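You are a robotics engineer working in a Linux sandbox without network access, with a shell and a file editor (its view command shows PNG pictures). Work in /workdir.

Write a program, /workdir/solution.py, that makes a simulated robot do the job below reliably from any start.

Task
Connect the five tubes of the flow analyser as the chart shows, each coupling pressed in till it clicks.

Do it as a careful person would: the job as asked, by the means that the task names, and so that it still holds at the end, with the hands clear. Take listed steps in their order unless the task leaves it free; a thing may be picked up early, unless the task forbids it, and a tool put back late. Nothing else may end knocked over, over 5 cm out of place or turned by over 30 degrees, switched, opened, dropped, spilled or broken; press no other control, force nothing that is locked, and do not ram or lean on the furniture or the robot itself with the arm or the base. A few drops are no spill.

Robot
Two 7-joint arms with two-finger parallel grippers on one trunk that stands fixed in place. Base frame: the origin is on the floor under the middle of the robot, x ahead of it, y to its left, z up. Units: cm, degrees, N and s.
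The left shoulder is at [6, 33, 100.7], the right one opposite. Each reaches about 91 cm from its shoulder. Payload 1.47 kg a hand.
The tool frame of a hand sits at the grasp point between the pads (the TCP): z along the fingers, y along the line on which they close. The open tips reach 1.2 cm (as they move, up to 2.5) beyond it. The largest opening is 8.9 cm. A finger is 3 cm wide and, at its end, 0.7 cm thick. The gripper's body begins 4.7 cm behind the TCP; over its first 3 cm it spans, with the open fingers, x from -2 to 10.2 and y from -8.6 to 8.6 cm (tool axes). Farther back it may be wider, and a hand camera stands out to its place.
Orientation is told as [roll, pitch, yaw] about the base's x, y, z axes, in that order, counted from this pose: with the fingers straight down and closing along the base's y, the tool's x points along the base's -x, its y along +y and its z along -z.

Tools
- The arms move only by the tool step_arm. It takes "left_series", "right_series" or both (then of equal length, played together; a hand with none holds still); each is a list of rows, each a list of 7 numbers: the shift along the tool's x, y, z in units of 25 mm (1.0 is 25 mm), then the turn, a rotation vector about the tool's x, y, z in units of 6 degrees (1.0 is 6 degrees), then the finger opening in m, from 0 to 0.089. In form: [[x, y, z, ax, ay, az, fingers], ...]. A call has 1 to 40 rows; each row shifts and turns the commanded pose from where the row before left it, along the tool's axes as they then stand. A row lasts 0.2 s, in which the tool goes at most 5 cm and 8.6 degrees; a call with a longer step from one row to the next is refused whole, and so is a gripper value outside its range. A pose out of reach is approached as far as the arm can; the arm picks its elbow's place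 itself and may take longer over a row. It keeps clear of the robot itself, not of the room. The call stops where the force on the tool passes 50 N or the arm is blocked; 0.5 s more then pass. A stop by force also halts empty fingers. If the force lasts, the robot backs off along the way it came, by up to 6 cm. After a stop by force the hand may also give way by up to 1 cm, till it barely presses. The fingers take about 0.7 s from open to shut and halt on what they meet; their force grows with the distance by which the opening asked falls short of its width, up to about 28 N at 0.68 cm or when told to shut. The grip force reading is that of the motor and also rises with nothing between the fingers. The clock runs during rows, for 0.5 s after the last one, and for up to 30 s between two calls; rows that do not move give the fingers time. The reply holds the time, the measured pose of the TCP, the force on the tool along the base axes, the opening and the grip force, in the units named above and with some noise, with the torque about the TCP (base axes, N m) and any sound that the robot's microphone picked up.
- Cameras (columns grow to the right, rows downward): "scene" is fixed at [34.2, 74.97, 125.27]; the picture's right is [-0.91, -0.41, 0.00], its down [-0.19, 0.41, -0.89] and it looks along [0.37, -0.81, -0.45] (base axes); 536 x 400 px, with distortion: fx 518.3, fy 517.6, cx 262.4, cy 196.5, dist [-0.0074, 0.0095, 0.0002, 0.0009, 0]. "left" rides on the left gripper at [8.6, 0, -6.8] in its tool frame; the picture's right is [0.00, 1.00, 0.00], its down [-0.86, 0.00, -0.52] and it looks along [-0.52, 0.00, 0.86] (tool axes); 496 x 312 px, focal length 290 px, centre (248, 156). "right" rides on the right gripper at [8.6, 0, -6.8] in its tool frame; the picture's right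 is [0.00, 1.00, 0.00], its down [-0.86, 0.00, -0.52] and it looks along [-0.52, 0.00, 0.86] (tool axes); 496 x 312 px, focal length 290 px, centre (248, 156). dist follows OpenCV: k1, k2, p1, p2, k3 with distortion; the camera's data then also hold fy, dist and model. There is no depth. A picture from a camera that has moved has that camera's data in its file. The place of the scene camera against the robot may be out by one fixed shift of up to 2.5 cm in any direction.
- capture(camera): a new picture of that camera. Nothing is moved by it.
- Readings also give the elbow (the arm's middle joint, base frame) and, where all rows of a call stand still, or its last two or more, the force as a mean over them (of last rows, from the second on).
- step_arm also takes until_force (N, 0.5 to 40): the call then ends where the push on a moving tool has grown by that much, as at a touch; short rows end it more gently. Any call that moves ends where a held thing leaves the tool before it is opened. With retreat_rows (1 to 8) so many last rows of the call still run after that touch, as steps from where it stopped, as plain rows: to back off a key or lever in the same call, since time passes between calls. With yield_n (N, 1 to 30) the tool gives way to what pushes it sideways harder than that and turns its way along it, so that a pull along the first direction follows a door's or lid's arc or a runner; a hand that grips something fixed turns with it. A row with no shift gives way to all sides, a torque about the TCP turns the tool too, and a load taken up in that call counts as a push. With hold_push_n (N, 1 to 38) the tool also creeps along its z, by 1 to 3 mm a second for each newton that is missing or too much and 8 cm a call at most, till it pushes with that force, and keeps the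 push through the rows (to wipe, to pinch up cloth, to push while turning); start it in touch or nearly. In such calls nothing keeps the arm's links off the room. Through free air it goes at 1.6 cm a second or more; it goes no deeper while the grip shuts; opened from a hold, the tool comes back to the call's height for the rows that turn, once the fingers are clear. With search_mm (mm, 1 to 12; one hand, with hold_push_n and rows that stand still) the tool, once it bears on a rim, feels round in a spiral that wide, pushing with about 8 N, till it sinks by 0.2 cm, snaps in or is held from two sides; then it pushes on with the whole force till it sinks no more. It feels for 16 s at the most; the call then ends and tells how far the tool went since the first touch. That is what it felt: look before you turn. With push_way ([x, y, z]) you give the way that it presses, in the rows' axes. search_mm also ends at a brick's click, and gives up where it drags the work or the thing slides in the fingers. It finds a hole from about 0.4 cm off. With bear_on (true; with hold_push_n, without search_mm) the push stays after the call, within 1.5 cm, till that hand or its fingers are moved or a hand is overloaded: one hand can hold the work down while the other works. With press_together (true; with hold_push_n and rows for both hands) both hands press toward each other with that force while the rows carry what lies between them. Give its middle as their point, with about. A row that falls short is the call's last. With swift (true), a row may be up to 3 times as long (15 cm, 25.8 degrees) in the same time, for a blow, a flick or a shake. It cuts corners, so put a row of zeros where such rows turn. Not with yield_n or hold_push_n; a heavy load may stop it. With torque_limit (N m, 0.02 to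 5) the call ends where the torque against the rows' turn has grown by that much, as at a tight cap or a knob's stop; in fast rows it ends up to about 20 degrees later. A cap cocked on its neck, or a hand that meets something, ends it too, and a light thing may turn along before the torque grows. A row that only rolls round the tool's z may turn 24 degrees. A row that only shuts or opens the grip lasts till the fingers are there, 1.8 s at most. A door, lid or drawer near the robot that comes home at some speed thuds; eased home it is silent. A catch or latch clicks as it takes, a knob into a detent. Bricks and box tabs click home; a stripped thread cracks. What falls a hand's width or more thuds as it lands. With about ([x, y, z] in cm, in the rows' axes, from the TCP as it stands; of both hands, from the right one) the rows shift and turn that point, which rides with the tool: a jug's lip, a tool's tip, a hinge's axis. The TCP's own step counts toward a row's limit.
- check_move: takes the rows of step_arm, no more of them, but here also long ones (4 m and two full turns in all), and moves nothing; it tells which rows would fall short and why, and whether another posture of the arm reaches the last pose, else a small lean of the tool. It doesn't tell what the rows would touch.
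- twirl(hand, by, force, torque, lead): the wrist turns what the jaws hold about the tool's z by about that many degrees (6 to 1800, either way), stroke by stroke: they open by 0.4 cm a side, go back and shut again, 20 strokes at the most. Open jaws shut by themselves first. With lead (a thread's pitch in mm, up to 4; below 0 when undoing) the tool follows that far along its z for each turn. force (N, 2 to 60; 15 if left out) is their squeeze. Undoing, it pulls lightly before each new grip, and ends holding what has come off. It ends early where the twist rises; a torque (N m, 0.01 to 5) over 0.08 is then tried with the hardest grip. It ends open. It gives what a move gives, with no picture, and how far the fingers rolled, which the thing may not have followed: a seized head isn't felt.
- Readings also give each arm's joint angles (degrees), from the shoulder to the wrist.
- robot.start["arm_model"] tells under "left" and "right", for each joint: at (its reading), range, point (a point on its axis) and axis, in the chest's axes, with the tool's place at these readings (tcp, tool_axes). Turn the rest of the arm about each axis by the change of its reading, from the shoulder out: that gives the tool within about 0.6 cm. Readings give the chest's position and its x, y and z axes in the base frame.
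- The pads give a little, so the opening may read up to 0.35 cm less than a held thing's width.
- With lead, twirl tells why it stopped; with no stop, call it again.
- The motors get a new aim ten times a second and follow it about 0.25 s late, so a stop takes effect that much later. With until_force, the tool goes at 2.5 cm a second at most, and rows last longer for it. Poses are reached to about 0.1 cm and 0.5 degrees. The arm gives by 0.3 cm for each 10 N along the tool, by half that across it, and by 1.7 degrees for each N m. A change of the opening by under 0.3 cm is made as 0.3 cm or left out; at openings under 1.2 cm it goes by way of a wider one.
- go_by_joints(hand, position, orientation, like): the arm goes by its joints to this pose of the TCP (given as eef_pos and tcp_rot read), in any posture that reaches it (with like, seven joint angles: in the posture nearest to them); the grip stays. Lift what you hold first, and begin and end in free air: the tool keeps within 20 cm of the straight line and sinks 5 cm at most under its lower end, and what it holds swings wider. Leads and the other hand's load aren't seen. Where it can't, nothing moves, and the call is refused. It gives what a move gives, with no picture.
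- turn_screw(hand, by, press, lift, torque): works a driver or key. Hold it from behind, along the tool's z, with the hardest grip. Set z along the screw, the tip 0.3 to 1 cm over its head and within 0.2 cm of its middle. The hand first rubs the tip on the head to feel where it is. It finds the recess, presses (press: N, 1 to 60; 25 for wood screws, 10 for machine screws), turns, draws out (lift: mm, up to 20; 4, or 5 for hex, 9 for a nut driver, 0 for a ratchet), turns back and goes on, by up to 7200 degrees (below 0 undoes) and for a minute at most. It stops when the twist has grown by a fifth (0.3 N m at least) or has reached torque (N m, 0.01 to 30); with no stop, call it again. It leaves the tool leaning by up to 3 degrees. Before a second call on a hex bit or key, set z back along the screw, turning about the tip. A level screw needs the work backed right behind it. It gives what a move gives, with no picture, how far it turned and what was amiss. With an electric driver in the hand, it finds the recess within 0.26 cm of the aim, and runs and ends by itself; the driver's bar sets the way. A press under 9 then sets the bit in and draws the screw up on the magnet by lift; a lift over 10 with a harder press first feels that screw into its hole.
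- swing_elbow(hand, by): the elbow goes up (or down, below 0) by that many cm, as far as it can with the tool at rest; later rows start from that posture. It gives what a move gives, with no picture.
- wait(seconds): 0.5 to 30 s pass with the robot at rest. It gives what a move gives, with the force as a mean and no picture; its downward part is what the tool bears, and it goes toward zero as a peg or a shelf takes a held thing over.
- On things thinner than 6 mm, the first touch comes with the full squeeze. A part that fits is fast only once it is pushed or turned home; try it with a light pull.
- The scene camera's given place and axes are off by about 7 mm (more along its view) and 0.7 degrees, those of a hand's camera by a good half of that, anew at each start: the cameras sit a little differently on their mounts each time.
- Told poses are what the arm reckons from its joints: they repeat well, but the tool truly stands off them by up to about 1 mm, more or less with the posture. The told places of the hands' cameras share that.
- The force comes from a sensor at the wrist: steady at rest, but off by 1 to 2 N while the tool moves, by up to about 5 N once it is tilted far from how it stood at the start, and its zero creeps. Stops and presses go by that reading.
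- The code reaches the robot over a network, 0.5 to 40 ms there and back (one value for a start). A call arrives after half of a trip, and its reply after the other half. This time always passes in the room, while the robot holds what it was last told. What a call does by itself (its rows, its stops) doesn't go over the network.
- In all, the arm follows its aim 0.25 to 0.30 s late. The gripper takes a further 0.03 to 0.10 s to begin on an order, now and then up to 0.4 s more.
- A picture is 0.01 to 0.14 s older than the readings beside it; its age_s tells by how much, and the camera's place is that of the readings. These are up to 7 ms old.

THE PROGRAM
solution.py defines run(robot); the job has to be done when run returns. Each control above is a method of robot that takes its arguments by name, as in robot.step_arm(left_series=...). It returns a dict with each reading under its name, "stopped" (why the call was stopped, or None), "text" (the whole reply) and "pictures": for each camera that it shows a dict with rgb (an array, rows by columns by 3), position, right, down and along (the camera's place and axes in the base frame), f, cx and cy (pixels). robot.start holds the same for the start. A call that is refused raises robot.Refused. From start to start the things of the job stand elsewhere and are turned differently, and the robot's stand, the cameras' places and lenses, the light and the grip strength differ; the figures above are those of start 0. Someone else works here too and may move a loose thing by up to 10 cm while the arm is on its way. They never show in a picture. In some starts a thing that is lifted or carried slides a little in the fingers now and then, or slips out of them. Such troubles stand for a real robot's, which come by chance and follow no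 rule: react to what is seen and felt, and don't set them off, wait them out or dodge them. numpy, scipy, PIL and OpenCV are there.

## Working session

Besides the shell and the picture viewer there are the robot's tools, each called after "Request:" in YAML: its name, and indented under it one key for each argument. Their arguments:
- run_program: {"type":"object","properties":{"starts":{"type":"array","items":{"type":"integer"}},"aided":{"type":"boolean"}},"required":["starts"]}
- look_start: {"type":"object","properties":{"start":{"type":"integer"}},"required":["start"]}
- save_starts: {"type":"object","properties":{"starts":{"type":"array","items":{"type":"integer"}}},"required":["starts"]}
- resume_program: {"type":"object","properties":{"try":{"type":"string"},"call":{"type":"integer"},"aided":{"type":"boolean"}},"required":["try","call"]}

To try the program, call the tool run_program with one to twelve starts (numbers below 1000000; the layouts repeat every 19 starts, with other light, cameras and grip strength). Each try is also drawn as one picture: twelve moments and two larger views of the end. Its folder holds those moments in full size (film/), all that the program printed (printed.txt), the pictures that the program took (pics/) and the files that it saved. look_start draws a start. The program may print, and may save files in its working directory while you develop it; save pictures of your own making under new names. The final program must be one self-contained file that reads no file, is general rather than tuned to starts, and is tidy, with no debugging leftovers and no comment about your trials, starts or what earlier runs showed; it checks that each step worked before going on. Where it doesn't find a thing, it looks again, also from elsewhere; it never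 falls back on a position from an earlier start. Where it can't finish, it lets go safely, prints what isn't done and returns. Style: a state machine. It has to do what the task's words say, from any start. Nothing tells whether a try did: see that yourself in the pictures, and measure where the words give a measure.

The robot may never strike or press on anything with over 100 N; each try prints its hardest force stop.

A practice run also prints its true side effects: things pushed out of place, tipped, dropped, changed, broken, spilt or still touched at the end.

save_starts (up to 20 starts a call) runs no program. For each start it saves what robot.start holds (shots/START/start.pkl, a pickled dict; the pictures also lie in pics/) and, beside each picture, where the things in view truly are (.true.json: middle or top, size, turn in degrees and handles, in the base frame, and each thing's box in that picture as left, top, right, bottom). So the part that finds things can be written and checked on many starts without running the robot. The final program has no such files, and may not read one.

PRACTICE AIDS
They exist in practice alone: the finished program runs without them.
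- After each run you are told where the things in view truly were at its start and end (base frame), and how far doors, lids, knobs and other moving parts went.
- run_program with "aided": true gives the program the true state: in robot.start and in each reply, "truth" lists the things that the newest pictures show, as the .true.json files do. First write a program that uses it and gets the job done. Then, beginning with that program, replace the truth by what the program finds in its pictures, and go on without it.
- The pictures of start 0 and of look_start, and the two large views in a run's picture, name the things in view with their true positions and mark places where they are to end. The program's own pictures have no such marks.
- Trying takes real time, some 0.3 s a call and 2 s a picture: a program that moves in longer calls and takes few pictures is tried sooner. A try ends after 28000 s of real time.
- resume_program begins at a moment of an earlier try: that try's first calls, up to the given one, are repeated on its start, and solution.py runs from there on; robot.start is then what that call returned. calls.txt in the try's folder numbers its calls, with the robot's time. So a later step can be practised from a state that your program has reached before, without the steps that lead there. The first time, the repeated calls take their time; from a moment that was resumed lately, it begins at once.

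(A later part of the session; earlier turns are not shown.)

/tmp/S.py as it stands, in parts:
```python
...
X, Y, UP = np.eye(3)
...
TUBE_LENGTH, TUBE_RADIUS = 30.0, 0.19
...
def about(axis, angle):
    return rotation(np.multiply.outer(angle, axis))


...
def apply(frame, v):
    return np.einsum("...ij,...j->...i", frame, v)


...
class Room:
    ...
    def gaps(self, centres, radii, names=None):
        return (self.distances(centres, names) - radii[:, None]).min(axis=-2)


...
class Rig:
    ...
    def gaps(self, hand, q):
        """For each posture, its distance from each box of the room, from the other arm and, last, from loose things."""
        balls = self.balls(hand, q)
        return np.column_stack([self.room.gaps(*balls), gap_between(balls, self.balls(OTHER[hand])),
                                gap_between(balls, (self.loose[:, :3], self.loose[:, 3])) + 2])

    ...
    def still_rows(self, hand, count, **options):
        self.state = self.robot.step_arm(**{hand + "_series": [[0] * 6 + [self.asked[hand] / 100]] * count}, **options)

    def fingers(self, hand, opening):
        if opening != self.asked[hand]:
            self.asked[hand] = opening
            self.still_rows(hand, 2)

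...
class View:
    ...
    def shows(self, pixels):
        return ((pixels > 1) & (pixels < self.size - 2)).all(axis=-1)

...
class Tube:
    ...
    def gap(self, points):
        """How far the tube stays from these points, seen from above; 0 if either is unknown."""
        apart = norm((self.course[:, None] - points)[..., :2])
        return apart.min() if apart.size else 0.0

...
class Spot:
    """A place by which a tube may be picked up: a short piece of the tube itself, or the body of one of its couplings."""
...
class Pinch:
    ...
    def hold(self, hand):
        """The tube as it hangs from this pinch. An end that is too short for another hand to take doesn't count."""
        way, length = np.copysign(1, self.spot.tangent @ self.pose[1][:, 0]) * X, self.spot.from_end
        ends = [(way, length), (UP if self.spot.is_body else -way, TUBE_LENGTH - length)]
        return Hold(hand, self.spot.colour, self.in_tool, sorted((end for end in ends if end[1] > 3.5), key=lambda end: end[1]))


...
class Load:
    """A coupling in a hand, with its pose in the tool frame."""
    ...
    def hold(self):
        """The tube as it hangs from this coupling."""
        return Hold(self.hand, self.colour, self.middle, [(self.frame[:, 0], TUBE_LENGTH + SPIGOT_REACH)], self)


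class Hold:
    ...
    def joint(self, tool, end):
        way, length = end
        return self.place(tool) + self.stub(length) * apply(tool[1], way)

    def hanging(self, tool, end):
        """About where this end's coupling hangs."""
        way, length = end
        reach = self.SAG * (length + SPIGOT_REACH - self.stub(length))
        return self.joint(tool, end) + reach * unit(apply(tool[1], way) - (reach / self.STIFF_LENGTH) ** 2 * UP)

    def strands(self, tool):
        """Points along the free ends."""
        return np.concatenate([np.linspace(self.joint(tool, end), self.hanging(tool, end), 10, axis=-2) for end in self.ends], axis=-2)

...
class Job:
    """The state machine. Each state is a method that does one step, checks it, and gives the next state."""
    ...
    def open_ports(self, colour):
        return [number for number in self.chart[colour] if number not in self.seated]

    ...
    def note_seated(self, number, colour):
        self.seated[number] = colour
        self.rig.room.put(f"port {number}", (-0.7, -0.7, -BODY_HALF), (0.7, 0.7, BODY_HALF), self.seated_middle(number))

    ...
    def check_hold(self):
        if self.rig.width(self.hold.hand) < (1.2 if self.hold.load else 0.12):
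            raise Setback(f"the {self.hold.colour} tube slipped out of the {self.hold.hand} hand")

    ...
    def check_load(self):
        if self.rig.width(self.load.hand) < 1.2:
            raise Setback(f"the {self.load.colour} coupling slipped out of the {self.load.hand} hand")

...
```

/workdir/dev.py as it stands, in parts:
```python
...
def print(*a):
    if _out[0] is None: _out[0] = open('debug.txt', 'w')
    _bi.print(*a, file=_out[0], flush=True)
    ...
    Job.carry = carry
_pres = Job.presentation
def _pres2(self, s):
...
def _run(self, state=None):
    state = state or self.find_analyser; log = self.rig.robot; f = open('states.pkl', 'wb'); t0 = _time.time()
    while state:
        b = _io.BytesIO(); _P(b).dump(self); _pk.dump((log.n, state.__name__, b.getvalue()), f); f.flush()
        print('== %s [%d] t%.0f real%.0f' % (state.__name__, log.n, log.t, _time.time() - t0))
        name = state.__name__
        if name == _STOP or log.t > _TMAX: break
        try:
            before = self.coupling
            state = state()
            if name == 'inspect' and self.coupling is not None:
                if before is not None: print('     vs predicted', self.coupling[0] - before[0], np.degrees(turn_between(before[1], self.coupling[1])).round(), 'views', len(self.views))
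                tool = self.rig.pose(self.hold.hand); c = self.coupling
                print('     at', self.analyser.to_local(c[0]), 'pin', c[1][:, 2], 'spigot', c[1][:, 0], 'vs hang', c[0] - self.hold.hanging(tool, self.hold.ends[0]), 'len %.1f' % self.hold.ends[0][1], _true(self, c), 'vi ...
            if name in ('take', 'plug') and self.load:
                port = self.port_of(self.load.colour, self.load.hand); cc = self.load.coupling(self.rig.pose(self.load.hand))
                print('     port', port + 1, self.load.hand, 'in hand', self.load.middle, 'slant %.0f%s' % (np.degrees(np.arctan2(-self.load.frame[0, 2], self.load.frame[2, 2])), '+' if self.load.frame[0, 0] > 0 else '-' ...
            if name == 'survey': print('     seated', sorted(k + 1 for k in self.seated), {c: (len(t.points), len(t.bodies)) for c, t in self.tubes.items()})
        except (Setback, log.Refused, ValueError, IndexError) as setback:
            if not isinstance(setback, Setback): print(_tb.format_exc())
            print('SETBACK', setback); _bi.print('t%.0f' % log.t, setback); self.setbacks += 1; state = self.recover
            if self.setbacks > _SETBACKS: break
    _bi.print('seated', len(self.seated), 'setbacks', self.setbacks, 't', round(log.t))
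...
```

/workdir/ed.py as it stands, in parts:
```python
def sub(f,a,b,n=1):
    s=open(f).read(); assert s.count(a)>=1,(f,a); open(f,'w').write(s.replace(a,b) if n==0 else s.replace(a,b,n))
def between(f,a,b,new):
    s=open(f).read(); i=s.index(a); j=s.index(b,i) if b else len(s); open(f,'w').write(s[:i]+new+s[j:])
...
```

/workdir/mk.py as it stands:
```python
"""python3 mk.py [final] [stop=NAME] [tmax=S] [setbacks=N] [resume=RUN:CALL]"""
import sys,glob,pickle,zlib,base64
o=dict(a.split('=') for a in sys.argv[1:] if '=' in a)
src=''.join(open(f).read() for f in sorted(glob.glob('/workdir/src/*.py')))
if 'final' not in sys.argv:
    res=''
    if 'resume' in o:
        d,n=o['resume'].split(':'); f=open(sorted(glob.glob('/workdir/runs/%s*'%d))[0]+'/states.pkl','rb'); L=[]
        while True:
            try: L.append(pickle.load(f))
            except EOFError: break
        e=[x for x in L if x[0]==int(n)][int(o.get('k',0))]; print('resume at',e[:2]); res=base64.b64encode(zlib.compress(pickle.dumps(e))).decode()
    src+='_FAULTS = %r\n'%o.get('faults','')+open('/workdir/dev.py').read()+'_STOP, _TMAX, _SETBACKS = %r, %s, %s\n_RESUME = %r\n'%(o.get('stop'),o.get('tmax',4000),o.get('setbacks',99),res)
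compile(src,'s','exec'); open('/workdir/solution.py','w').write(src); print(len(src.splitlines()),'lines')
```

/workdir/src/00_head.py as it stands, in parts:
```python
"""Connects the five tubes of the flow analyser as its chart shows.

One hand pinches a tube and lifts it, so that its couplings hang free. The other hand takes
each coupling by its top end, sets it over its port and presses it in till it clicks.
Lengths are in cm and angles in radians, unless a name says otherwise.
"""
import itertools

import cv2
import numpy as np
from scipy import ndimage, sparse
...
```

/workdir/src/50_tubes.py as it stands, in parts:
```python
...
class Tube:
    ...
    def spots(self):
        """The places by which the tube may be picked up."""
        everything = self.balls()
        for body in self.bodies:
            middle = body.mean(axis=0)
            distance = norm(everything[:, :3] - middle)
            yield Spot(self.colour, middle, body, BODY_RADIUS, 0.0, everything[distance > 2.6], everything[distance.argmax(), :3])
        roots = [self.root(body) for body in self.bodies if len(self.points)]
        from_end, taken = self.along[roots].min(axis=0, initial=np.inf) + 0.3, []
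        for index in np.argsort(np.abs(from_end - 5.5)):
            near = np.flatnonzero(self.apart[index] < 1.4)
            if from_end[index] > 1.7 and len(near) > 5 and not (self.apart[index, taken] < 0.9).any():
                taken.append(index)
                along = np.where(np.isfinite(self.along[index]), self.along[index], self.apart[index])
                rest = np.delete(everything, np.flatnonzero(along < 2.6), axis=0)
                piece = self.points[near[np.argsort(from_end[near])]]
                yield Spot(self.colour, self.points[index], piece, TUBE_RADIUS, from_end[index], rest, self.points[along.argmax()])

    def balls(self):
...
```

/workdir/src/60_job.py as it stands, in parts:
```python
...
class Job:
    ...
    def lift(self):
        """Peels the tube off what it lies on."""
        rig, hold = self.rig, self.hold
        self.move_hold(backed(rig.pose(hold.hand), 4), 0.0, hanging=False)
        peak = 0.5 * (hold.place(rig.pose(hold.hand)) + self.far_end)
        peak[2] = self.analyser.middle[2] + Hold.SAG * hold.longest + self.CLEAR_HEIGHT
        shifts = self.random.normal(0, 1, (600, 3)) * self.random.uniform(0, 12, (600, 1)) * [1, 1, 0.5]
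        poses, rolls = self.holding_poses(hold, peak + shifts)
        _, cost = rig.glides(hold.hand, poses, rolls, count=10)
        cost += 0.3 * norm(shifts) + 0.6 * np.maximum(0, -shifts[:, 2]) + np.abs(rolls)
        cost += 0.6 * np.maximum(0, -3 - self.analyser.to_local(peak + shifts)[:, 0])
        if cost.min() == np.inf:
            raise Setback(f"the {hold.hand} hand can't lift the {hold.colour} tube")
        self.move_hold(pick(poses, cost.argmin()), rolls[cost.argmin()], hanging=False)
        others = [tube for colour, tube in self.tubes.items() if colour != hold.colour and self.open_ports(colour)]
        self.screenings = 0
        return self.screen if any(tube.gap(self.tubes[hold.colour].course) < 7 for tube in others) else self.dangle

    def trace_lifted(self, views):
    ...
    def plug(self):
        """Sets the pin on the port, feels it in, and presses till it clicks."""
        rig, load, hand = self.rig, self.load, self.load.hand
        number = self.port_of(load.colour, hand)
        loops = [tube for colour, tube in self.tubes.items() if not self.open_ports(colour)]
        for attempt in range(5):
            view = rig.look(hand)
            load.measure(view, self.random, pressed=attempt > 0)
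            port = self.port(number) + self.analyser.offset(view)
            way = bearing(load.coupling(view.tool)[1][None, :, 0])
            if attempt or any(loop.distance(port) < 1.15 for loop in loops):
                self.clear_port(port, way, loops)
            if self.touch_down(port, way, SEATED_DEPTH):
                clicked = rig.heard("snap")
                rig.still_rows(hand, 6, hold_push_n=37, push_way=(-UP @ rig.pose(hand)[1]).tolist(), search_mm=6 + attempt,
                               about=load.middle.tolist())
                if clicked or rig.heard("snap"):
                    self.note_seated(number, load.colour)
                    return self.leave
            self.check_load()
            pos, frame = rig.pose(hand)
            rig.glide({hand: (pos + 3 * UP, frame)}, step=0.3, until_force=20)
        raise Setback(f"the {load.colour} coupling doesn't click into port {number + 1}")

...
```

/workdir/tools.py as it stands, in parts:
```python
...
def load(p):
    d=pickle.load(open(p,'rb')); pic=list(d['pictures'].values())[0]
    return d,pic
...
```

```bash
cd /workdir; cat src/55_couplings.py
```

```text
# ---------------------------------------------------------------- couplings
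# A coupling's pose is the middle of its body and a frame: z the way its pin points, x the way its spigot does.

GOOD_FIT = 0.72


def outline(middle, axis, eye):
    """Points on the outline of a coupling's body as the eye sees it, and a weight for each."""
    along = ((eye - middle) * axis).sum(-1, keepdims=True)
    across = eye - middle - along * axis
    edge = np.arccos(np.minimum(1, BODY_RADIUS / (norm(across) + 1e-9)))[..., None]
    arc, ones = np.linspace(-0.9, 0.9, 10), np.ones(10)
    flank = np.minimum(1, edge / 0.8) * ones
    angles, levels, weights = [], [], []
    for end in (-1, 1):
        facing = end * along > BODY_HALF
        angles += [np.where(facing, np.pi + arc * (np.pi - edge), arc * edge), end * edge * ones]
        levels += [end * ones, arc]
        weights += [np.where(facing, 1, flank), flank]
    angles, levels, weights = (np.concatenate(part, axis=-1) for part in (angles, levels, weights))
    first, axis = unit(across)[..., None, :], axis[..., None, :]
    rim = np.cos(angles)[..., None] * first + np.sin(angles)[..., None] * np.cross(axis, first)
    return middle[..., None, :] + BODY_HALF * levels[:, None] * axis + BODY_RADIUS * rim, weights


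def misfits(view, colour, middle, axis, slack=0.0):
    """How many pixels the points of the body's outline lie outside the colour's edge, and a weight for each."""
    points, weights = outline(middle, axis, view.eye)
    pixels = view.project(points)[0] + slack
    return view.sample(view.edges(colour), pixels), weights * view.shows(pixels) * (1 - view.sample(view.fingers, pixels))


def fit_body(views, colour, guess, spread, slack=1.5):
    """The pose near the guess whose outline fits the views, as the last one places it; and the share that fits in each.

    spread tells how far off the guess may be: along its x, y and z, and round its x and y.
    Each view may be off by a pixel or two, the last one by slack.
    """
    spread = np.concatenate([spread, np.full(2 * len(views) - 2, 1.5), [slack, slack]])

    def pose(x):
        return guess[0] + guess[1] @ x[:3], guess[1] @ rotation([x[3], x[4], 0])

    def measure(x):
        middle, frame = pose(x)
        return np.array([misfits(v, colour, middle, frame[:, 2], s) for v, s in zip(views, x[5:].reshape(-1, 2))]).swapaxes(0, 1)

    def errors(x, weights, scale):
        off = measure(x)[0] / scale
        return np.concatenate([(0.7 * weights * np.sign(off) * np.sqrt(np.log1p(off ** 2))).ravel(), x / spread])

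    x, steps = np.zeros(len(spread)), np.array(list(itertools.product(np.linspace(-1.5, 1.5, 13), repeat=2)))
    off, weights = misfits(views[-1], colour, guess[0], guess[1][:, 2], slack * steps[:, None])
    x[-2:] = slack * steps[np.argmin(0.5 * (weights * np.log1p(off ** 2 / 4)).sum(axis=1) + norm(steps) ** 2)]
    for scale in (2.5, 1.0):
        x = least_squares(errors, x, args=(measure(x)[1], scale), x_scale=spread, max_nfev=15, ftol=1e-3).x
    (middle, frame), (off, weights), last = pose(x), measure(x), views[-1]
    whole = np.array([outline(middle, frame[:, 2], view.eye)[1].sum() for view in views])
    leeway = np.array([[max(1.3, 0.07 * view.focal / norm(middle - view.eye))] for view in views])
    shares = (weights * (np.abs(off) < leeway)).sum(axis=1) / np.maximum(weights.sum(axis=1), 0.7 * whole)
    return (middle + last.axes[:, :2] @ x[-2:] * last.project(middle)[1] / last.focal, frame), shares


def meets_body(eye, rays, middle, axis, margin=0.0):
    """How far each unit ray from the eye goes till it meets the body (infinite if it misses), and whether it meets a face."""
    start = eye - middle
    height, climb = (start * axis).sum(-1), (rays * axis).sum(-1) + 1e-9
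    a, b = 1 - climb ** 2 + 1e-9, (start * rays).sum(-1) - height * climb
    spread = b ** 2 - a * ((start ** 2).sum(-1) - height ** 2 - (BODY_RADIUS + margin) ** 2)
    root, half = np.sqrt(np.maximum(spread, 0)), (BODY_HALF + margin) / np.abs(climb)
    wall, face = (-b - root) / a, -height / climb - half
    enters, leaves = np.maximum(wall, face), np.minimum((root - b) / a, half - height / climb)
    return np.where((spread > 0) & (enters < leaves), enters, np.inf), face > wall


def stub_evidence(view, colour, coupling, roots, ways, pale, coloured=()):
    """How well the view shows stubs that stick out of the body from these roots: pale at some distances, coloured at others."""
    middle, axis = coupling[0], coupling[1][:, 2]
    tint = view.tint(colour)
    typical = np.median(view.sample(tint, view.project(middle + np.linspace(-1.2, 1.2, 9)[:, None] * axis)[0]))
    points = roots[:, None] + ways[:, None] * np.array([*pale, *coloured])[:, None]
    rays, distance = unit(points - view.eye), norm(points - view.eye)
    across = unit(np.cross(rays, ways[:, None]))[..., None, :] * np.array([-0.52, -0.15, 0, 0.15, 0.52])[:, None]
    pixels = view.project(points[..., None, :] + across)[0]
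    hue, grey = np.minimum(1, view.sample(tint, pixels) / max(typical, 0.2)), view.sample(view.grey, pixels)
    inner, outer = (meets_body(view.eye, rays, middle, axis, margin)[0] for margin in (-0.08, 0.1))
    shown = view.shows(pixels[..., 2, :]) * (1 - view.sample(view.fingers, pixels[..., 2, :]))
    in_front, clear = np.isfinite(inner) & (inner > distance), np.isinf(outer)
    hole = np.interp(hue[..., ::4].max(axis=-1) - hue[..., 1:4].min(axis=-1), [0.1, 0.5], [-0.7, 2])
    contrast = np.abs(grey[..., 1:4, None] - grey[..., None, ::4]).min(axis=-1).max(axis=-1) / grey.mean(axis=-1)
    stub = np.interp(contrast, [0.03, 0.2], [-0.6, 0.8]) - 1.2 * np.clip(2 * hue[..., 2] - 0.8, 0, 1)
    tube = np.interp(hue[..., 1:4].max(axis=-1), [0.25, 0.65], [-1.3, 1.3])
    evidence = shown * np.where(np.arange(points.shape[1]) < len(pale), in_front * hole + clear * stub, clear * tube)
    return evidence.sum(axis=1) / len(pale)


def oriented(views, colour, coupling):
    """The coupling's pose, turned so that its pin and its spigot are where the views show them; and how sure that is."""
    turns = about(UP, np.linspace(-np.pi, np.pi, 72, endpoint=False))
    frames = coupling[1] @ np.concatenate([turns, about(X, np.pi) @ turns])
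    pins, ways = frames[:, :, 2], frames[:, :, 0]
    score = 0.3 * ways[:, 2]
    for view in views:
        seen, (share,) = fit_body([view], colour, coupling, [0.15, 0.15, 0.15, 0.01, 0.01])
        pin = stub_evidence(view, colour, seen, seen[0] + BODY_HALF * pins, pins, (0.15, 0.4, 0.65, 0.9))
        spigot = stub_evidence(view, colour, seen, seen[0] - SPIGOT_OFFSET * pins, ways, (0.87, 1.03, 1.2), (1.5, 1.7))
        score += np.interp(share, [0.2, 0.6], [0, 1]) * (pin + spigot)
    score = ndimage.uniform_filter1d(score.reshape(2, -1), 3, mode="wrap").ravel()
    best = frames[score.argmax()]
    rivals = (pins @ best[:, 2] < 0) | (ways @ best[:, 0] < 0.75)
    return (coupling[0], best), score.max() - score[rivals].max()


def best_body(views, colour, seeds):
    """The body near these points that matches the views best, and the share of its outline that fits in each."""
    random, patches = np.random.default_rng(0), []
    for view in views:
        rays = unit(seeds.mean(axis=0) + random.uniform(-2.4, 2.4, (600, 3)) - view.eye)
        pixels, _ = view.project(view.eye + rays)
        inside = -view.sample(view.edges(colour), pixels) * norm(seeds[0] - view.eye) / view.focal
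        patches.append(rays[view.shows(pixels) & (inside > 0.33)][:30])

    def mismatch(middles, axes):
        """Low if the outlines follow the colour's edge and leave none of its thick patches uncovered."""
        cost = 0.0
        for view, rays in zip(views, patches):
            off, weights = misfits(view, colour, middles, axes)
            off *= norm(middles - view.eye)[:, None] / view.focal
            cost += (weights * np.interp(off, [-0.4, 0, 0.4], [0, -1, 0.7])).sum(axis=1)
            cost += 0.8 * np.isinf(meets_body(view.eye, rays, middles[:, None], axes[:, None], -0.15)[0]).sum(axis=1)
        return cost

    middles, axes = random.choice(seeds, 1500) + random.normal(0, 0.15, (1500, 3)), unit(random.normal(0, 1, (1500, 3)))
    for spread in (0.25, 0.15):
        best = np.repeat(np.argsort(mismatch(middles, axes))[:40], 20)
        middles, axes = (part[best] + random.normal(0, spread, (800, 3)) for part in (middles, axes))
        axes = unit(axes)
    cost, fits = mismatch(middles, axes), []
    while len(fits) < 2 and cost.min() < np.inf and not any(np.all(shares > GOOD_FIT) for _, shares in fits):
        best = cost.argmin()
        cost[(np.abs(axes @ axes[best]) > 0.9) & (norm(middles - middles[best]) < 0.8)] = np.inf
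        fits.append(fit_body(views, colour, (middles[best], frame_from(axes[best], UP)), [1, 1, 1, 0.5, 0.5]))
    return min(fits, key=lambda fit: mismatch(fit[0][0][None], fit[0][1][None, :, 2]) - 20 * fit[1].sum())


def find_couplings(views, colour, low, high):
    """The couplings of this colour that the views show between two corners.

    Each comes with how sure its orientation is, and with its support: about the number of views that show all its outline.
    """
    grid = np.stack(np.meshgrid(*(np.arange(a, b, 0.45) for a, b in zip(low, high))), axis=-1).reshape(-1, 3)
    score, solid = np.zeros(len(grid)), np.zeros(len(grid))
    for view in views:
        pixels, distance = view.project(grid)
        inside = -view.sample(view.edges(colour), pixels) * distance / view.focal
        shown = view.shows(pixels) & (view.sample(view.blind(colour), pixels) < 0.5)
        score += np.interp(inside, [-0.3, 0.3, 0.65, 1.0, 1.5], [-0.6, 0, 1, 1, 0]) * shown
        solid += shown & (inside > 0.4) & (inside < 1.3)
        hopeful = score > -0.7
        grid, score, solid = grid[hopeful], score[hopeful], solid[hopeful]
    grid, score = (part[(solid >= 2) & (score > 0.8)] for part in (grid, score))
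    found = []
    for _ in range(4):
        if not len(grid):
            break
        apart = norm(grid - grid[score.argmax()])
        coupling, shares = best_body(views, colour, grid[(apart < 1.7) & (score > 0.6 * score.max())])
        spent = apart < 1.2
        if np.sort(shares)[-2] > 0.5 and shares.sum() > 1.25:
            found.append((*oriented(views, colour, coupling), shares.sum()))
            spent |= norm(grid - coupling[0]) < 2.2
        grid, score = grid[~spent], score[~spent]
    return found


def shows_coupling(views, colour, place):
    """Whether two or more of the views show something of this colour and as thick as a coupling at this place."""
    depths = [-v.sample(v.edges(colour), pixels) * distance / v.focal * v.shows(pixels)
              for v in views for pixels, distance in [v.project(place[None])]]
    return np.sum(np.array(depths) > 0.35) >= 2


def grip_pose(coupling, slant, turn):
    """The tool pose that holds a coupling by its top end, with its spigot in the gap between the fingers.

    The fingers slant from its axis toward the side of the hand's camera; turn is 0 where the spigot is on that side too.
    """
    middle, frame = coupling
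    fingers = frame @ about(UP, turn) @ about(Y, slant)
    tips = middle + (1 - np.abs(np.sin(slant)))[..., None] * frame[..., 2]
    return tips - apply(fingers, FINGER_TIP * UP - np.multiply.outer(np.clip(2 * slant, -0.5, 0.5), X)), fingers


def snagging(tools, ends):
    """A cost for each series of tool poses in which a tube from the fingers to these ends is swept across the hand's camera."""
    x, y, z = np.moveaxis(np.einsum("...i,...ij->...j", ends - tools[0], tools[1]), -1, 0)
    crosses = (y[:, 1:] * y[:, :-1] < 0) & (x[:, 1:] > 0)
    return (crosses * np.interp(np.arctan2(FINGER_TIP - z, x)[:, 1:], [0.25, 0.7], [0, 15])).sum(axis=1)


def upright(port, height, ways):
    """The poses of a coupling with its pin's tip this high over the port and its spigot heading these ways."""
    return np.tile(port + (height + TIP_OFFSET) * UP, (len(ways), 1)), frame_from(-UP, heading(ways))


class Load:
    """A coupling in a hand, with its pose in the tool frame."""

    def __init__(self, hand, colour, tool, coupling):
        self.hand, self.colour = hand, colour
        self.middle = (coupling[0] - tool[0]) @ tool[1] * [1, 0, 1]
        self.frame = frame_from(coupling[1][:, 2] @ tool[1] * [1, 0, 1], coupling[1][:, 0] @ tool[1])

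    def coupling(self, tool):
        return tool[0] + tool[1] @ self.middle, tool[1] @ self.frame

    def tool(self, coupling):
        frame = coupling[1] @ self.frame.T
        return coupling[0] - apply(frame, self.middle), frame

    def measure(self, view, random, pressed):
        """Corrects the pose by a view of this hand's camera, if the body has slid, or a press may have turned it."""
        eye, count = (view.eye - view.tool[0]) @ view.tool[1], 3000
        sights = (self.middle - eye) @ about(Y, np.linspace(-0.27, 0.27, 120))
        rays = unit(sights[:, None] + np.outer([-0.6, -0.48, -0.36, 0.36, 0.48, 0.6], Y)).reshape(-1, 3)
        tint = view.sample(view.tint(self.colour), view.project(view.eye + rays @ view.tool[1].T)[0])
        coloured = np.interp(tint / max(0.3, np.percentile(tint, 90)), [0.25, 0.5], [0, 1])
        slides = random.normal(0, 1, (count, 3)) * random.choice([0.15, 0.3, 0.5], (count, 1))
        frames = about(Y, 0.25 * slides[:, 1] + pressed * random.uniform(0, 0.5, count) * self.frame[0, 2]) @ self.frame
        middles = self.middle + slides * [1, 0, 1] + 0.8 * (frames[:, :, 2] - self.frame[:, 2])
        distance, face = meets_body(eye, rays, middles[:, None], frames[:, None, :, 2])
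        score = (np.isfinite(distance) * (coloured - np.where(face, 0.5, 1.2) * (1 - coloured))).sum(axis=1)
        weights = np.exp((score - score.max()) / 5)
        slide = weights @ middles / weights.sum() - self.middle
        if pressed or norm(slide) > 0.5:
            self.middle, self.frame = self.middle + slide, frame_from(weights @ frames[:, :, 2], self.frame[:, 0])
        return norm(slide)

    def hold(self):
        """The tube as it hangs from this coupling."""
        return Hold(self.hand, self.colour, self.middle, [(self.frame[:, 0], TUBE_LENGTH + SPIGOT_REACH)], self)


class Hold:
    """A tube that hangs from a hand, which pinches it or holds one of its couplings, the load.

    Each free end is taken for a stiff arm on a springy joint just outside the fingers, which its coupling's weight bends.
    """

    STIFF_LENGTH, SAG = 6.0, 0.9

    def __init__(self, hand, colour, point, ends, load=None):
        """point is where the tube is held, and ends has the way and the length of each free end, in the tool frame."""
        self.hand, self.colour, self.point, self.ends, self.load = hand, colour, point, ends, load

    @property
    def longest(self):
        return max(length for _, length in self.ends)

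    def place(self, tool):
        return tool[0] + apply(tool[1], self.point)

    @staticmethod
    def stub(length):
        return np.interp(length, [4, 14], [2.0, 3.5])

    def joint(self, tool, end):
        way, length = end
        return self.place(tool) + self.stub(length) * apply(tool[1], way)

    def hanging(self, tool, end):
        """About where this end's coupling hangs."""
        way, length = end
        reach = self.SAG * (length + SPIGOT_REACH - self.stub(length))
        return self.joint(tool, end) + reach * unit(apply(tool[1], way) - (reach / self.STIFF_LENGTH) ** 2 * UP)

    def strands(self, tool):
        """Points along the free ends."""
        return np.concatenate([np.linspace(self.joint(tool, end), self.hanging(tool, end), 10, axis=-2) for end in self.ends], axis=-2)

    def swung(self, coupling, start, goals):
        """Where the first end's coupling comes to hang as the hand goes from start to each goal."""
        end, turn = self.ends[0], goals[1] @ start[1].T
        arm = coupling[0] - self.joint(start, end)
        droop, way = (norm(arm) / self.STIFF_LENGTH) ** 2, unit(arm)
        stretch = droop * -way[2] + np.sqrt(max(0, 1 - droop ** 2 * (1 - way[2] ** 2)))
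        trust = np.interp(droop, [0.8, 2.5], [1, 0])
        unloaded = unit(trust * unit(stretch * way + droop * UP) + (1 - trust) * start[1] @ end[0])
        before, after = unit(unloaded - droop * UP), unit(turn @ unloaded - droop * UP)
        turn = tipping(turn @ unloaded, after) @ turn @ tipping(before, unloaded)
        return self.joint(goals, end) + turn @ arm, turn @ coupling[1]
```

```bash
cd /workdir; grep -c "heard=pop\|'pop'" runs/*/debug.txt | grep -v ":0"; grep -h -B1 "heard=.*pop" runs/02[0-7]*/debug.txt | cut -c1-150; grep -h "SETBACK" runs/02[0-7]*/debug.txt | sed 's/red\|blue\|green\|yellow\|orange/C/g; s/left\|right/H/g' | sort | uniq -c | sort -rn; grep -n "long lines" -B3 lint.py | head -8; head -c 600 runs/027_start115/calls.txt
```

```text
runs/018_start0/debug.txt:3
runs/018_start39/debug.txt:1
runs/018_start42/debug.txt:1
runs/019_start0/debug.txt:1
runs/021_start25/debug.txt:1
runs/021_start34/debug.txt:1
runs/024_start65/debug.txt:1
runs/025_start80/debug.txt:1
runs/025_start91/debug.txt:1
== unplug [275] t502 real1155
   [292] t540 step_arm stopped= heard=pop  
--
== unplug [172] t297 real740
   [188] t334 step_arm stopped= heard=pop  
--
== unplug [676] t1349 real2337
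   [693] t1386 step_arm stopped= heard=pop  
--
== unplug [318] t593 real1166
   [336] t635 step_arm stopped= heard=pop  
--
== unplug [557] t1111 real2262
   [572] t1145 step_arm stopped= heard=pop  
     16 SETBACK the C tube hangs on the C one
     16 SETBACK no loose tube is seen where a hand can take it
      4 SETBACK the H hand doesn't get hold of the coupling in port 9
      2 SETBACK the H hand closed on nothing, or on more than the C tube
      2 SETBACK the C coupling doesn't click into port 10
      2 SETBACK no C coupling is seen hanging from the H hand
      2 SETBACK FAULT
      1 SETBACK the H hand met something over the C tube
      1 SETBACK the H hand doesn't get hold of the coupling in port 8
      1 SETBACK the H arm was stopped on its way
      1 SETBACK the C tube, or the arm that holds it, was held back
      1 SETBACK the C tube is no longer where it was seen
      1 SETBACK the C coupling slipped out of the H hand
      1 SETBACK the C coupling doesn't click into port 9
      1 SETBACK the C coupling doesn't click into port 8
      1 SETBACK the C coupling doesn't click into port 7
      1 SETBACK the C coupling can't be brought where it can be taken
1:"""poor man's linter: undefined globals, unused defs/constants, long lines"""
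--
17-print('unused:',sorted((names|attrs)-used-{'__init__'}))
18-own={n.attr for n in ast.walk(tree) if isinstance(n,ast.Attribute) and isinstance(n.value,ast.Name) and n.value.id in('self','rig','hold','load','arm','view','tube','pinch') or isinstance(n,ast.Attribute) and isinstance(n.value,ast.Attribute) and n.value.attr in('rig','hold','load','analyser')}
19-print('unknown attrs:',sorted(own-names-attrs))
20:print('long lines:',sum(len(l)>130 for l in src.splitlines()))
1 1.6 s step_arm
2 5.7 s go_by_joints
3 5.8 s capture
4 7.4 s step_arm
5 11.2 s go_by_joints
6 11.2 s capture
7 12.9 s go_by_joints
8 12.9 s capture
9 14.3 s go_by_joints
10 14.3 s capture
11 15.7 s go_by_joints
12 15.8 s capture
13 18.4 s go_by_joints
14 18.4 s capture
15 19.9 s go_by_joints
16 21.7 s go_by_joints
17 21.8 s capture
18 24.1 s go_by_joints
19 24.1 s capture
20 26.4 s go_by_joints
21 26.4 s capture
22 28.2 s go_by_joints
23 28.2 s capture
24 30.8 s go_by_joints
25 30.8 s capture
26 32.3 s go_by_joints
27 32.3 s capture
28 34.6 s go_by_joints
29 34.6 s capture
30 36.3 s go_by_joi
```

```bash
cd /workdir; cp -r src old/src_027; awk 'length>130 {print FILENAME": "FNR": "$0}' src/*.py; cat ed.py
```

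```text
src/20_arm.py: 129:         cost = np.interp(norm(wrist), [28, 38, 61, 69, 71.5], [12, 0, 0, 4, 12]) + np.interp(fingers[:, 2], [-0.2, 0.3, 1], [0, 2, 8])
src/40_view.py: 104:             dark = cv2.morphologyEx(((self.grey < 0.2) & (self.saturation < 0.3)).astype(np.uint8), cv2.MORPH_OPEN, np.ones((7, 7)))
src/50_tubes.py: 115:                 yield Spot(self.colour, self.points[index], piece, TUBE_RADIUS, from_end[index], rest, self.points[along.argmax()])
src/55_couplings.py: 281:         return np.concatenate([np.linspace(self.joint(tool, end), self.hanging(tool, end), 10, axis=-2) for end in self.ends], axis=-2)
src/60_job.py: 249:         self.hold = Load(hand, colour, (pos, frame), (middle, frame @ about(Y, -slants[choice]) @ about(UP, turns[choice]))).hold()
src/60_job.py: 280:         toppling = np.interp(apply(tools[1], way)[..., 2], [-0.2, 0.4, 0.75, 1], [0, 0.7, 4, 10]) * np.interp(length, [8, 16], [0, 1])
src/60_job.py: 519:         tube = np.concatenate([np.linspace(spigots, hold.joint(tools, hold.ends[0]), 10, axis=1), hold.strands(tools)[:, 10:]], axis=1)
def sub(f,a,b,n=1):
    s=open(f).read(); assert s.count(a)>=1,(f,a); open(f,'w').write(s.replace(a,b) if n==0 else s.replace(a,b,n))
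def between(f,a,b,new):
    s=open(f).read(); i=s.index(a); j=s.index(b,i) if b else len(s); open(f,'w').write(s[:i]+new+s[j:])
H,M,A,R,V,N,T,C,J=['/workdir/src/'+f for f in ('00_head.py','10_math.py','20_arm.py','30_rig.py','40_view.py','45_analyser.py','50_tubes.py','55_couplings.py','60_job.py')]
```

```bash
cd /workdir; cat > /tmp/e.py <<'EOF'
from ed import *
between(H,'"""Connects','import itertools','''"""Connects the five tubes of the flow analyser as its chart shows.

The hands' cameras find the analyser, read the chart and trace the tubes. Then, tube by tube: one hand pinches the
tube and lifts it, so that its couplings hang free. The other hand takes one coupling, and the first hand lets go and
takes the second. Each hand sets its coupling over the port on its own side and presses it in till it clicks.
After each tube, and after each setback, the table is surveyed afresh.

Lengths are in cm and angles in radians, unless a name says otherwise.
"""
''')
sub(A,'''[12, 0, 0, 4, 12]) + np.interp(fingers[:, 2], [-0.2, 0.3, 1], [0, 2, 8])
''','''[12, 0, 0, 4, 12])
        cost += np.interp(fingers[:, 2], [-0.2, 0.3, 1], [0, 2, 8])
''')
sub(V,'''            dark = cv2.morphologyEx(((self.grey < 0.2) & (self.saturation < 0.3)).astype(np.uint8), cv2.MORPH_OPEN, np.ones((7, 7)))
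''','''            dark = ((self.grey < 0.2) & (self.saturation < 0.3)).astype(np.uint8)
            dark = cv2.morphologyEx(dark, cv2.MORPH_OPEN, np.ones((7, 7)))
''')
sub(T,'''                piece = self.points[near[np.argsort(from_end[near])]]
                yield Spot(self.colour, self.points[index], piece, TUBE_RADIUS, from_end[index], rest, self.points[along.argmax()])
''','''                piece, far_end = self.points[near[np.argsort(from_end[near])]], self.points[along.argmax()]
                yield Spot(self.colour, self.points[index], piece, TUBE_RADIUS, from_end[index], rest, far_end)
''')
sub(C,'''        return np.concatenate([np.linspace(self.joint(tool, end), self.hanging(tool, end), 10, axis=-2) for end in self.ends], axis=-2)
''','''        lines = [np.linspace(self.joint(tool, end), self.hanging(tool, end), 10, axis=-2) for end in self.ends]
        return np.concatenate(lines, axis=-2)
''')
sub(J,'''        self.hold = Load(hand, colour, (pos, frame), (middle, frame @ about(Y, -slants[choice]) @ about(UP, turns[choice]))).hold()
''','''        coupling = middle, frame @ about(Y, -slants[choice]) @ about(UP, turns[choice])
        self.hold = Load(hand, colour, (pos, frame), coupling).hold()
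''')
sub(J,'''        toppling = np.interp(apply(tools[1], way)[..., 2], [-0.2, 0.4, 0.75, 1], [0, 0.7, 4, 10]) * np.interp(length, [8, 16], [0, 1])
        return cost.sum(axis=0) + 0.06 * np.abs(v[0] - aim) + toppling
''','''        toppling = np.interp(apply(tools[1], way)[..., 2], [-0.2, 0.4, 0.75, 1], [0, 0.7, 4, 10])
        return cost.sum(axis=0) + 0.06 * np.abs(v[0] - aim) + toppling * np.interp(length, [8, 16], [0, 1])
''')
sub(J,'''        tube = np.concatenate([np.linspace(spigots, hold.joint(tools, hold.ends[0]), 10, axis=1), hold.strands(tools)[:, 10:]], axis=1)
''','''        tube = hold.strands(tools)
        tube[:, :10] = np.linspace(spigots, hold.joint(tools, hold.ends[0]), 10, axis=1)
''')
sub(J,'''        others = [tube for colour, tube in self.tubes.items() if colour != hold.colour and self.open_ports(colour)]
        self.screenings = 0
        return self.screen if any(tube.gap(self.tubes[hold.colour].course) < 7 for tube in others) else self.dangle
''','''        gaps = {colour: tube.gap(self.tubes[hold.colour].course) for colour, tube in self.tubes.items() if colour != hold.colour}
        self.screenings = 0
        return self.screen if any(gap < (7 if self.open_ports(colour) else 1.5) for colour, gap in gaps.items()) else self.dangle
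''')
sub(J,'''                    self.note_seated(number, load.colour)
                    return self.leave
''','''                    print(f"The {load.colour} coupling has clicked into port {number + 1}.")
                    self.note_seated(number, load.colour)
                    return self.leave
''')
sub(J,'''ValueError, IndexError) as setback''','''ValueError, LookupError) as setback''')
sub('/workdir/dev.py','''ValueError, IndexError) as setback''','''ValueError, LookupError) as setback''')
sub('/workdir/dev.py','''_pres = Job.presentation''','''if 'drop' in _FAULTS:
    _dangle, _carry = Job.dangle, Job.carry
    def _fumble(self, hand):
        print('     FUMBLE'); self.rig.fingers(hand, 3.0); self.rig.still_rows(hand, 4); self.rig.fingers(hand, 0)
    def dangle(self):
        s = _dangle(self)
        if len(self.seated) == 6 and not getattr(self, 'f1', 0): self.f1 = 1; _fumble(self, self.hold.hand); self.check_hold()
        return s
    def carry(self):
        if len(self.seated) == 9 and not getattr(self, 'f2', 0): self.f2 = 1; _fumble(self, self.load.hand); self.check_load()
        return _carry(self)
    Job.dangle, Job.carry = dangle, carry
_pres = Job.presentation''')
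EOF
python3 - < /tmp/e.py; python3 mk.py final; python3 lint.py | grep -v "unused local"; (time OMP_NUM_THREADS=1 python3 fake.py 7) 2>&1 | tail -8; cat dbg.sh
```

```text
2288 lines
unused: []
unknown attrs: ['shape']
long lines: 0
   blue left 25: cvl[-1, 21, 46] L5/162° P2(11,5) d0/6° L5/110° P1() take[0, 4, 43] s43+ L31/102° P3(10,5) d0/7° L31/103° P1() take[-3, -6, 18] s26- way67e way-8 
   green right 24: cvr[-1, -21, 46] L6/102° P2(9,4) d2/24° L6/64° P1() take[-5, 5, 37] s32+ L31/104° P1() take[0, 18, 12] s-20+ way-15e way-83 
   t 1000 {'survey': 106, 'pinch': 60, 'lift': 81, 'screen': 113, 'dangle': 36, 'inspect': 156, 'trace': 0, 'present': 47, 'take': 100, 'hand_over': 51, 'carry': 96, 'plug': 57, 'leave': 94, 'finish': 2}
   real 75

real	1m15.837s
user	1m12.457s
sys	0m3.055s
#!/bin/bash
# dbg.sh RUN [from] [to] : compact debug output
grep -v -E "^ +fit|^== (calib|read_ch|find_an|present|let_go|trace|dangle|lift)|vs predicted|closed w|posture off|REFUSED" runs/$1/debug.txt | sed -E 's/step_arm stopped=//; s/the force on the tool changed by as much as was asked; *[a-z]* *[a-z]*//; s/heard=None//; s/ real[0-9]*//; s/it sank and bears again, or is held from two sides; the com*//; s/the [a-z]* tool went since the first touch/went/; s/ vs hang \[[^]]*\]//; s/ err \[[^]]*\] tilt [^ ]* yaw [^ ]*//; s/row [0-9]* \((.)[a-z]* hand\):/\1/; s/(\.[0-9])[0-9]+/\1/g; s/ in hand .* slant/ s/; s/ w 1\.. at .*//; s/ fingers \[[^]]*\]//; s/  */ /g; s/\[ /[/g; s/.(red|orange|yellow|green|blue).: //g; s/presentation ([0-9.inf]*) roll ([-0-9]*).*/P\1 r\2/; s/ pin \[[^]]* ([-0-9.]+) ?\] spigot \[[^]]* ([-0-9.]+) ?\]/ p\1 s\2/; s/ views / v/; s/ len / L/; s/\] t[0-9]+ [lr] /] /; s/heard=snap went.*/snap/; s/ \{\(.*//; s/ \[-?[0-9.]+ -?[0-9.]+ [0-9.]+ ?\]$//' | grep -v -E '^ \[[0-9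]+\] *(=None)? *$' | cut -c1-190 | awk '/^==/{printf "\n%s",$0;next}{printf " |%s",$0}' | sed 's/^== //' | sed -n "${2:-1},${3:-999}p"
```

```bash
cd /workdir; python3 mk.py tmax=2400 setbacks=8 faults=drop
```

```text
2457 lines
```

Request:
run_program:
  starts: [121,123,124]
  aided: true

```text
start 121: the program ran to its end; ended at 2415 s after 1082 calls; force stops 0; side effects: fa plug7 is still touched; fa plug8 is still touched; fa green tube is still touched; picture: runs/028_start121/film.png
truly, at the start (base frame, cm): red tube middle [81.5, 7.5, 75.6]; red coupling middle [77.0, 8.8, 73.7], turned -125.0 degrees; red coupling middle [87.6, 13.3, 74.2], turned -49.0 degrees; yellow tube middle [70.0, 5.7, 74.1]; yellow coupling middle [82.6, -0.3, 73.7], turned -158.0 degrees; yellow coupling middle [54.7, 5.7, 73.8], turned -158.0 degrees; blue tube middle [59.2, 20.1, 73.5]; blue coupling middle [64.0, 19.2, 73.8], turned 58.0 degrees; blue coupling middle [69.0, 19.6, 73.8], turned 35.0 degrees; green tube middle [65.4, -52.3, 76.2]; green coupling middle [63.5, -49.2, 73.7], turned -101.0 degrees; green coupling middle [70.1, -48.5, 73.7], turned 112.0 degrees; orange tube middle [67.9, -38.9, 75.1]; orange coupling middle [80.7, -32.3, 74.0], turned -164.0 degrees; orange coupling middle [54.6, -40.0, 74.0], turned -158.0 degrees
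truly, at the end (base frame, cm): red tube middle [64.6, -1.3, 79.8]; red coupling middle [62.5, -8.7, 78.9], turned 50.0 degrees; red coupling middle [62.5, 3.8, 79.3], turned 152.0 degrees; yellow tube middle [59.8, -7.2, 78.2]; yellow coupling middle [62.3, -0.2, 79.0], turned 170.0 degrees; yellow coupling middle [62.5, -12.7, 79.0], turned 46.0 degrees; blue tube middle [68.7, -13.6, 80.9]; blue coupling middle [62.3, -4.8, 79.0], turned 7.0 degrees; blue coupling middle [62.6, -16.6, 79.0], turned 74.0 degrees; green tube middle [55.7, -23.1, 87.4]; green coupling middle [61.3, -25.0, 84.8], turned -7.0 degrees; green coupling middle [61.1, -17.3, 92.2], turned -83.0 degrees; orange tube middle [58.1, -28.0, 80.5]; orange coupling middle [62.5, -32.3, 79.0], turned 144.0 degrees; orange coupling middle [62.5, -28.7, 79.0], turned 32.0 degrees; tubing chart middle [96.8, -14.2, 86.3], turned -92.0 degrees
t830 the orange coupling doesn't click into port 9
t1426 the yellow tube slipped out of the right hand
t2012 the green coupling slipped out of the left hand
t2083 the green tube, or the arm that holds it, was held back
t2415 the green coupling doesn't click into port 8
seated 8 setbacks 5 t 2415

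start 123: the program ran to its end; ended at 2343 s after 1093 calls; force stops 0; side effects: none; picture: runs/028_start123/film.png
truly, at the start (base frame, cm): red tube middle [78.6, 28.9, 73.9]; red coupling middle [87.3, 31.4, 73.9], turned -128.0 degrees; red coupling middle [66.7, 18.9, 74.2], turned -142.0 degrees; yellow tube middle [80.8, 35.7, 74.0]; yellow coupling middle [75.2, 29.1, 74.0], turned 131.0 degrees; yellow coupling middle [79.9, 28.3, 73.8], turned -152.0 degrees; blue tube middle [57.7, 21.9, 73.6]; blue coupling middle [55.7, 7.0, 73.7], turned 68.0 degrees; blue coupling middle [65.2, 33.6, 73.8], turned 12.0 degrees; green tube middle [69.7, -25.4, 73.5]; green coupling middle [82.2, -17.8, 73.7], turned -111.0 degrees; green coupling middle [55.9, -21.3, 73.7], turned -42.0 degrees; orange tube middle [59.7, -34.9, 74.0]; orange coupling middle [52.0, -38.5, 73.8], turned -179.0 degrees; orange coupling middle [55.0, -35.4, 73.8], turned -63.0 degrees
truly, at the end (base frame, cm): red tube middle [69.2, 7.9, 79.6]; red coupling middle [62.5, 1.3, 79.0], turned 50.0 degrees; red coupling middle [62.6, 13.6, 79.0], turned 113.0 degrees; yellow tube middle [59.9, 3.3, 78.4]; yellow coupling middle [62.6, 9.5, 79.0], turned 88.0 degrees; yellow coupling middle [62.3, -2.8, 79.0], turned -3.0 degrees; blue tube middle [70.1, 1.7, 79.5]; blue coupling middle [62.5, 5.7, 79.0], turned 131.0 degrees; blue coupling middle [62.6, -6.4, 79.0], turned 118.0 degrees; green tube middle [70.5, -15.4, 80.2]; green coupling middle [62.6, -10.6, 79.0], turned 65.0 degrees; green coupling middle [62.6, -14.5, 79.0], turned 87.0 degrees; orange tube middle [64.9, -26.0, 83.9]; orange coupling middle [62.3, -18.8, 79.0], turned 8.0 degrees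; orange coupling middle [62.5, -22.7, 78.9], turned 53.0 degrees
t806 the yellow tube slipped out of the left hand
t1311 no red coupling is seen hanging from the right hand
t1755 the red coupling doesn't click into port 4
t2081 the red coupling slipped out of the right hand
seated 10 setbacks 4 t 2343

start 124: the program ran to its end; ended at 2407 s after 1120 calls; force stops 0; side effects: fa plug6 is still touched; picture: runs/028_start124/film.png
truly, at the start (base frame, cm): red tube middle [63.9, 34.5, 76.0]; red coupling middle [55.5, 35.2, 73.8], turned -135.0 degrees; red coupling middle [62.3, 23.6, 73.8], turned -110.0 degrees; yellow tube middle [69.2, 21.7, 74.1]; yellow coupling middle [57.4, 19.9, 73.8], turned 135.0 degrees; blue tube middle [52.5, 19.5, 73.7]; blue coupling middle [52.3, 11.3, 73.7], turned 154.0 degrees; blue coupling middle [57.0, 12.9, 73.8], turned -94.0 degrees; green tube middle [65.6, -37.4, 75.3]; green coupling middle [65.3, -34.6, 73.8], turned -135.0 degrees; green coupling middle [68.8, -33.2, 73.8], turned 14.0 degrees; orange tube middle [68.9, -5.6, 77.8]; orange coupling middle [56.0, -6.1, 73.8], turned -143.0 degrees
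truly, at the end (base frame, cm): red tube middle [67.2, 14.2, 79.8]; red coupling middle [62.6, 6.4, 79.0], turned 80.0 degrees; red coupling middle [62.5, 18.7, 79.0], turned 137.0 degrees; yellow tube middle [76.9, 38.8, 74.1]; yellow coupling middle [68.5, 37.6, 74.1], turned 162.0 degrees; yellow coupling middle [81.0, 34.8, 74.0], turned 114.0 degrees; blue tube middle [61.5, 7.4, 80.5]; blue coupling middle [62.6, 10.4, 79.0], turned 71.0 degrees; blue coupling middle [62.0, -1.4, 79.0], turned -116.0 degrees; green tube middle [64.5, -9.2, 78.8]; green coupling middle [62.6, -9.6, 79.0], turned 61.0 degrees; green coupling middle [62.0, -5.5, 79.0], turned -97.0 degrees; orange tube middle [57.3, -14.7, 78.4]; orange coupling middle [62.6, -17.4, 79.0], turned 109.0 degrees; orange coupling middle [62.0, -13.4, 79.0], turned -113.0 degrees; tubing chart middle [94.9, 1.3, 86.3], turned -91.0 degrees
t1030 the green coupling doesn't click into port 7
t1311 the yellow tube slipped out of the left hand
t1568 the left hand has no way to port 2
t1706 the left hand closed on nothing, or on more than the blue tube
t2045 the yellow coupling doesn't click into port 5
t2136 the yellow tube is no longer where it was seen
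t2190 the left hand closed on nothing, or on more than the yellow tube
seated 8 setbacks 7 t 2407
```

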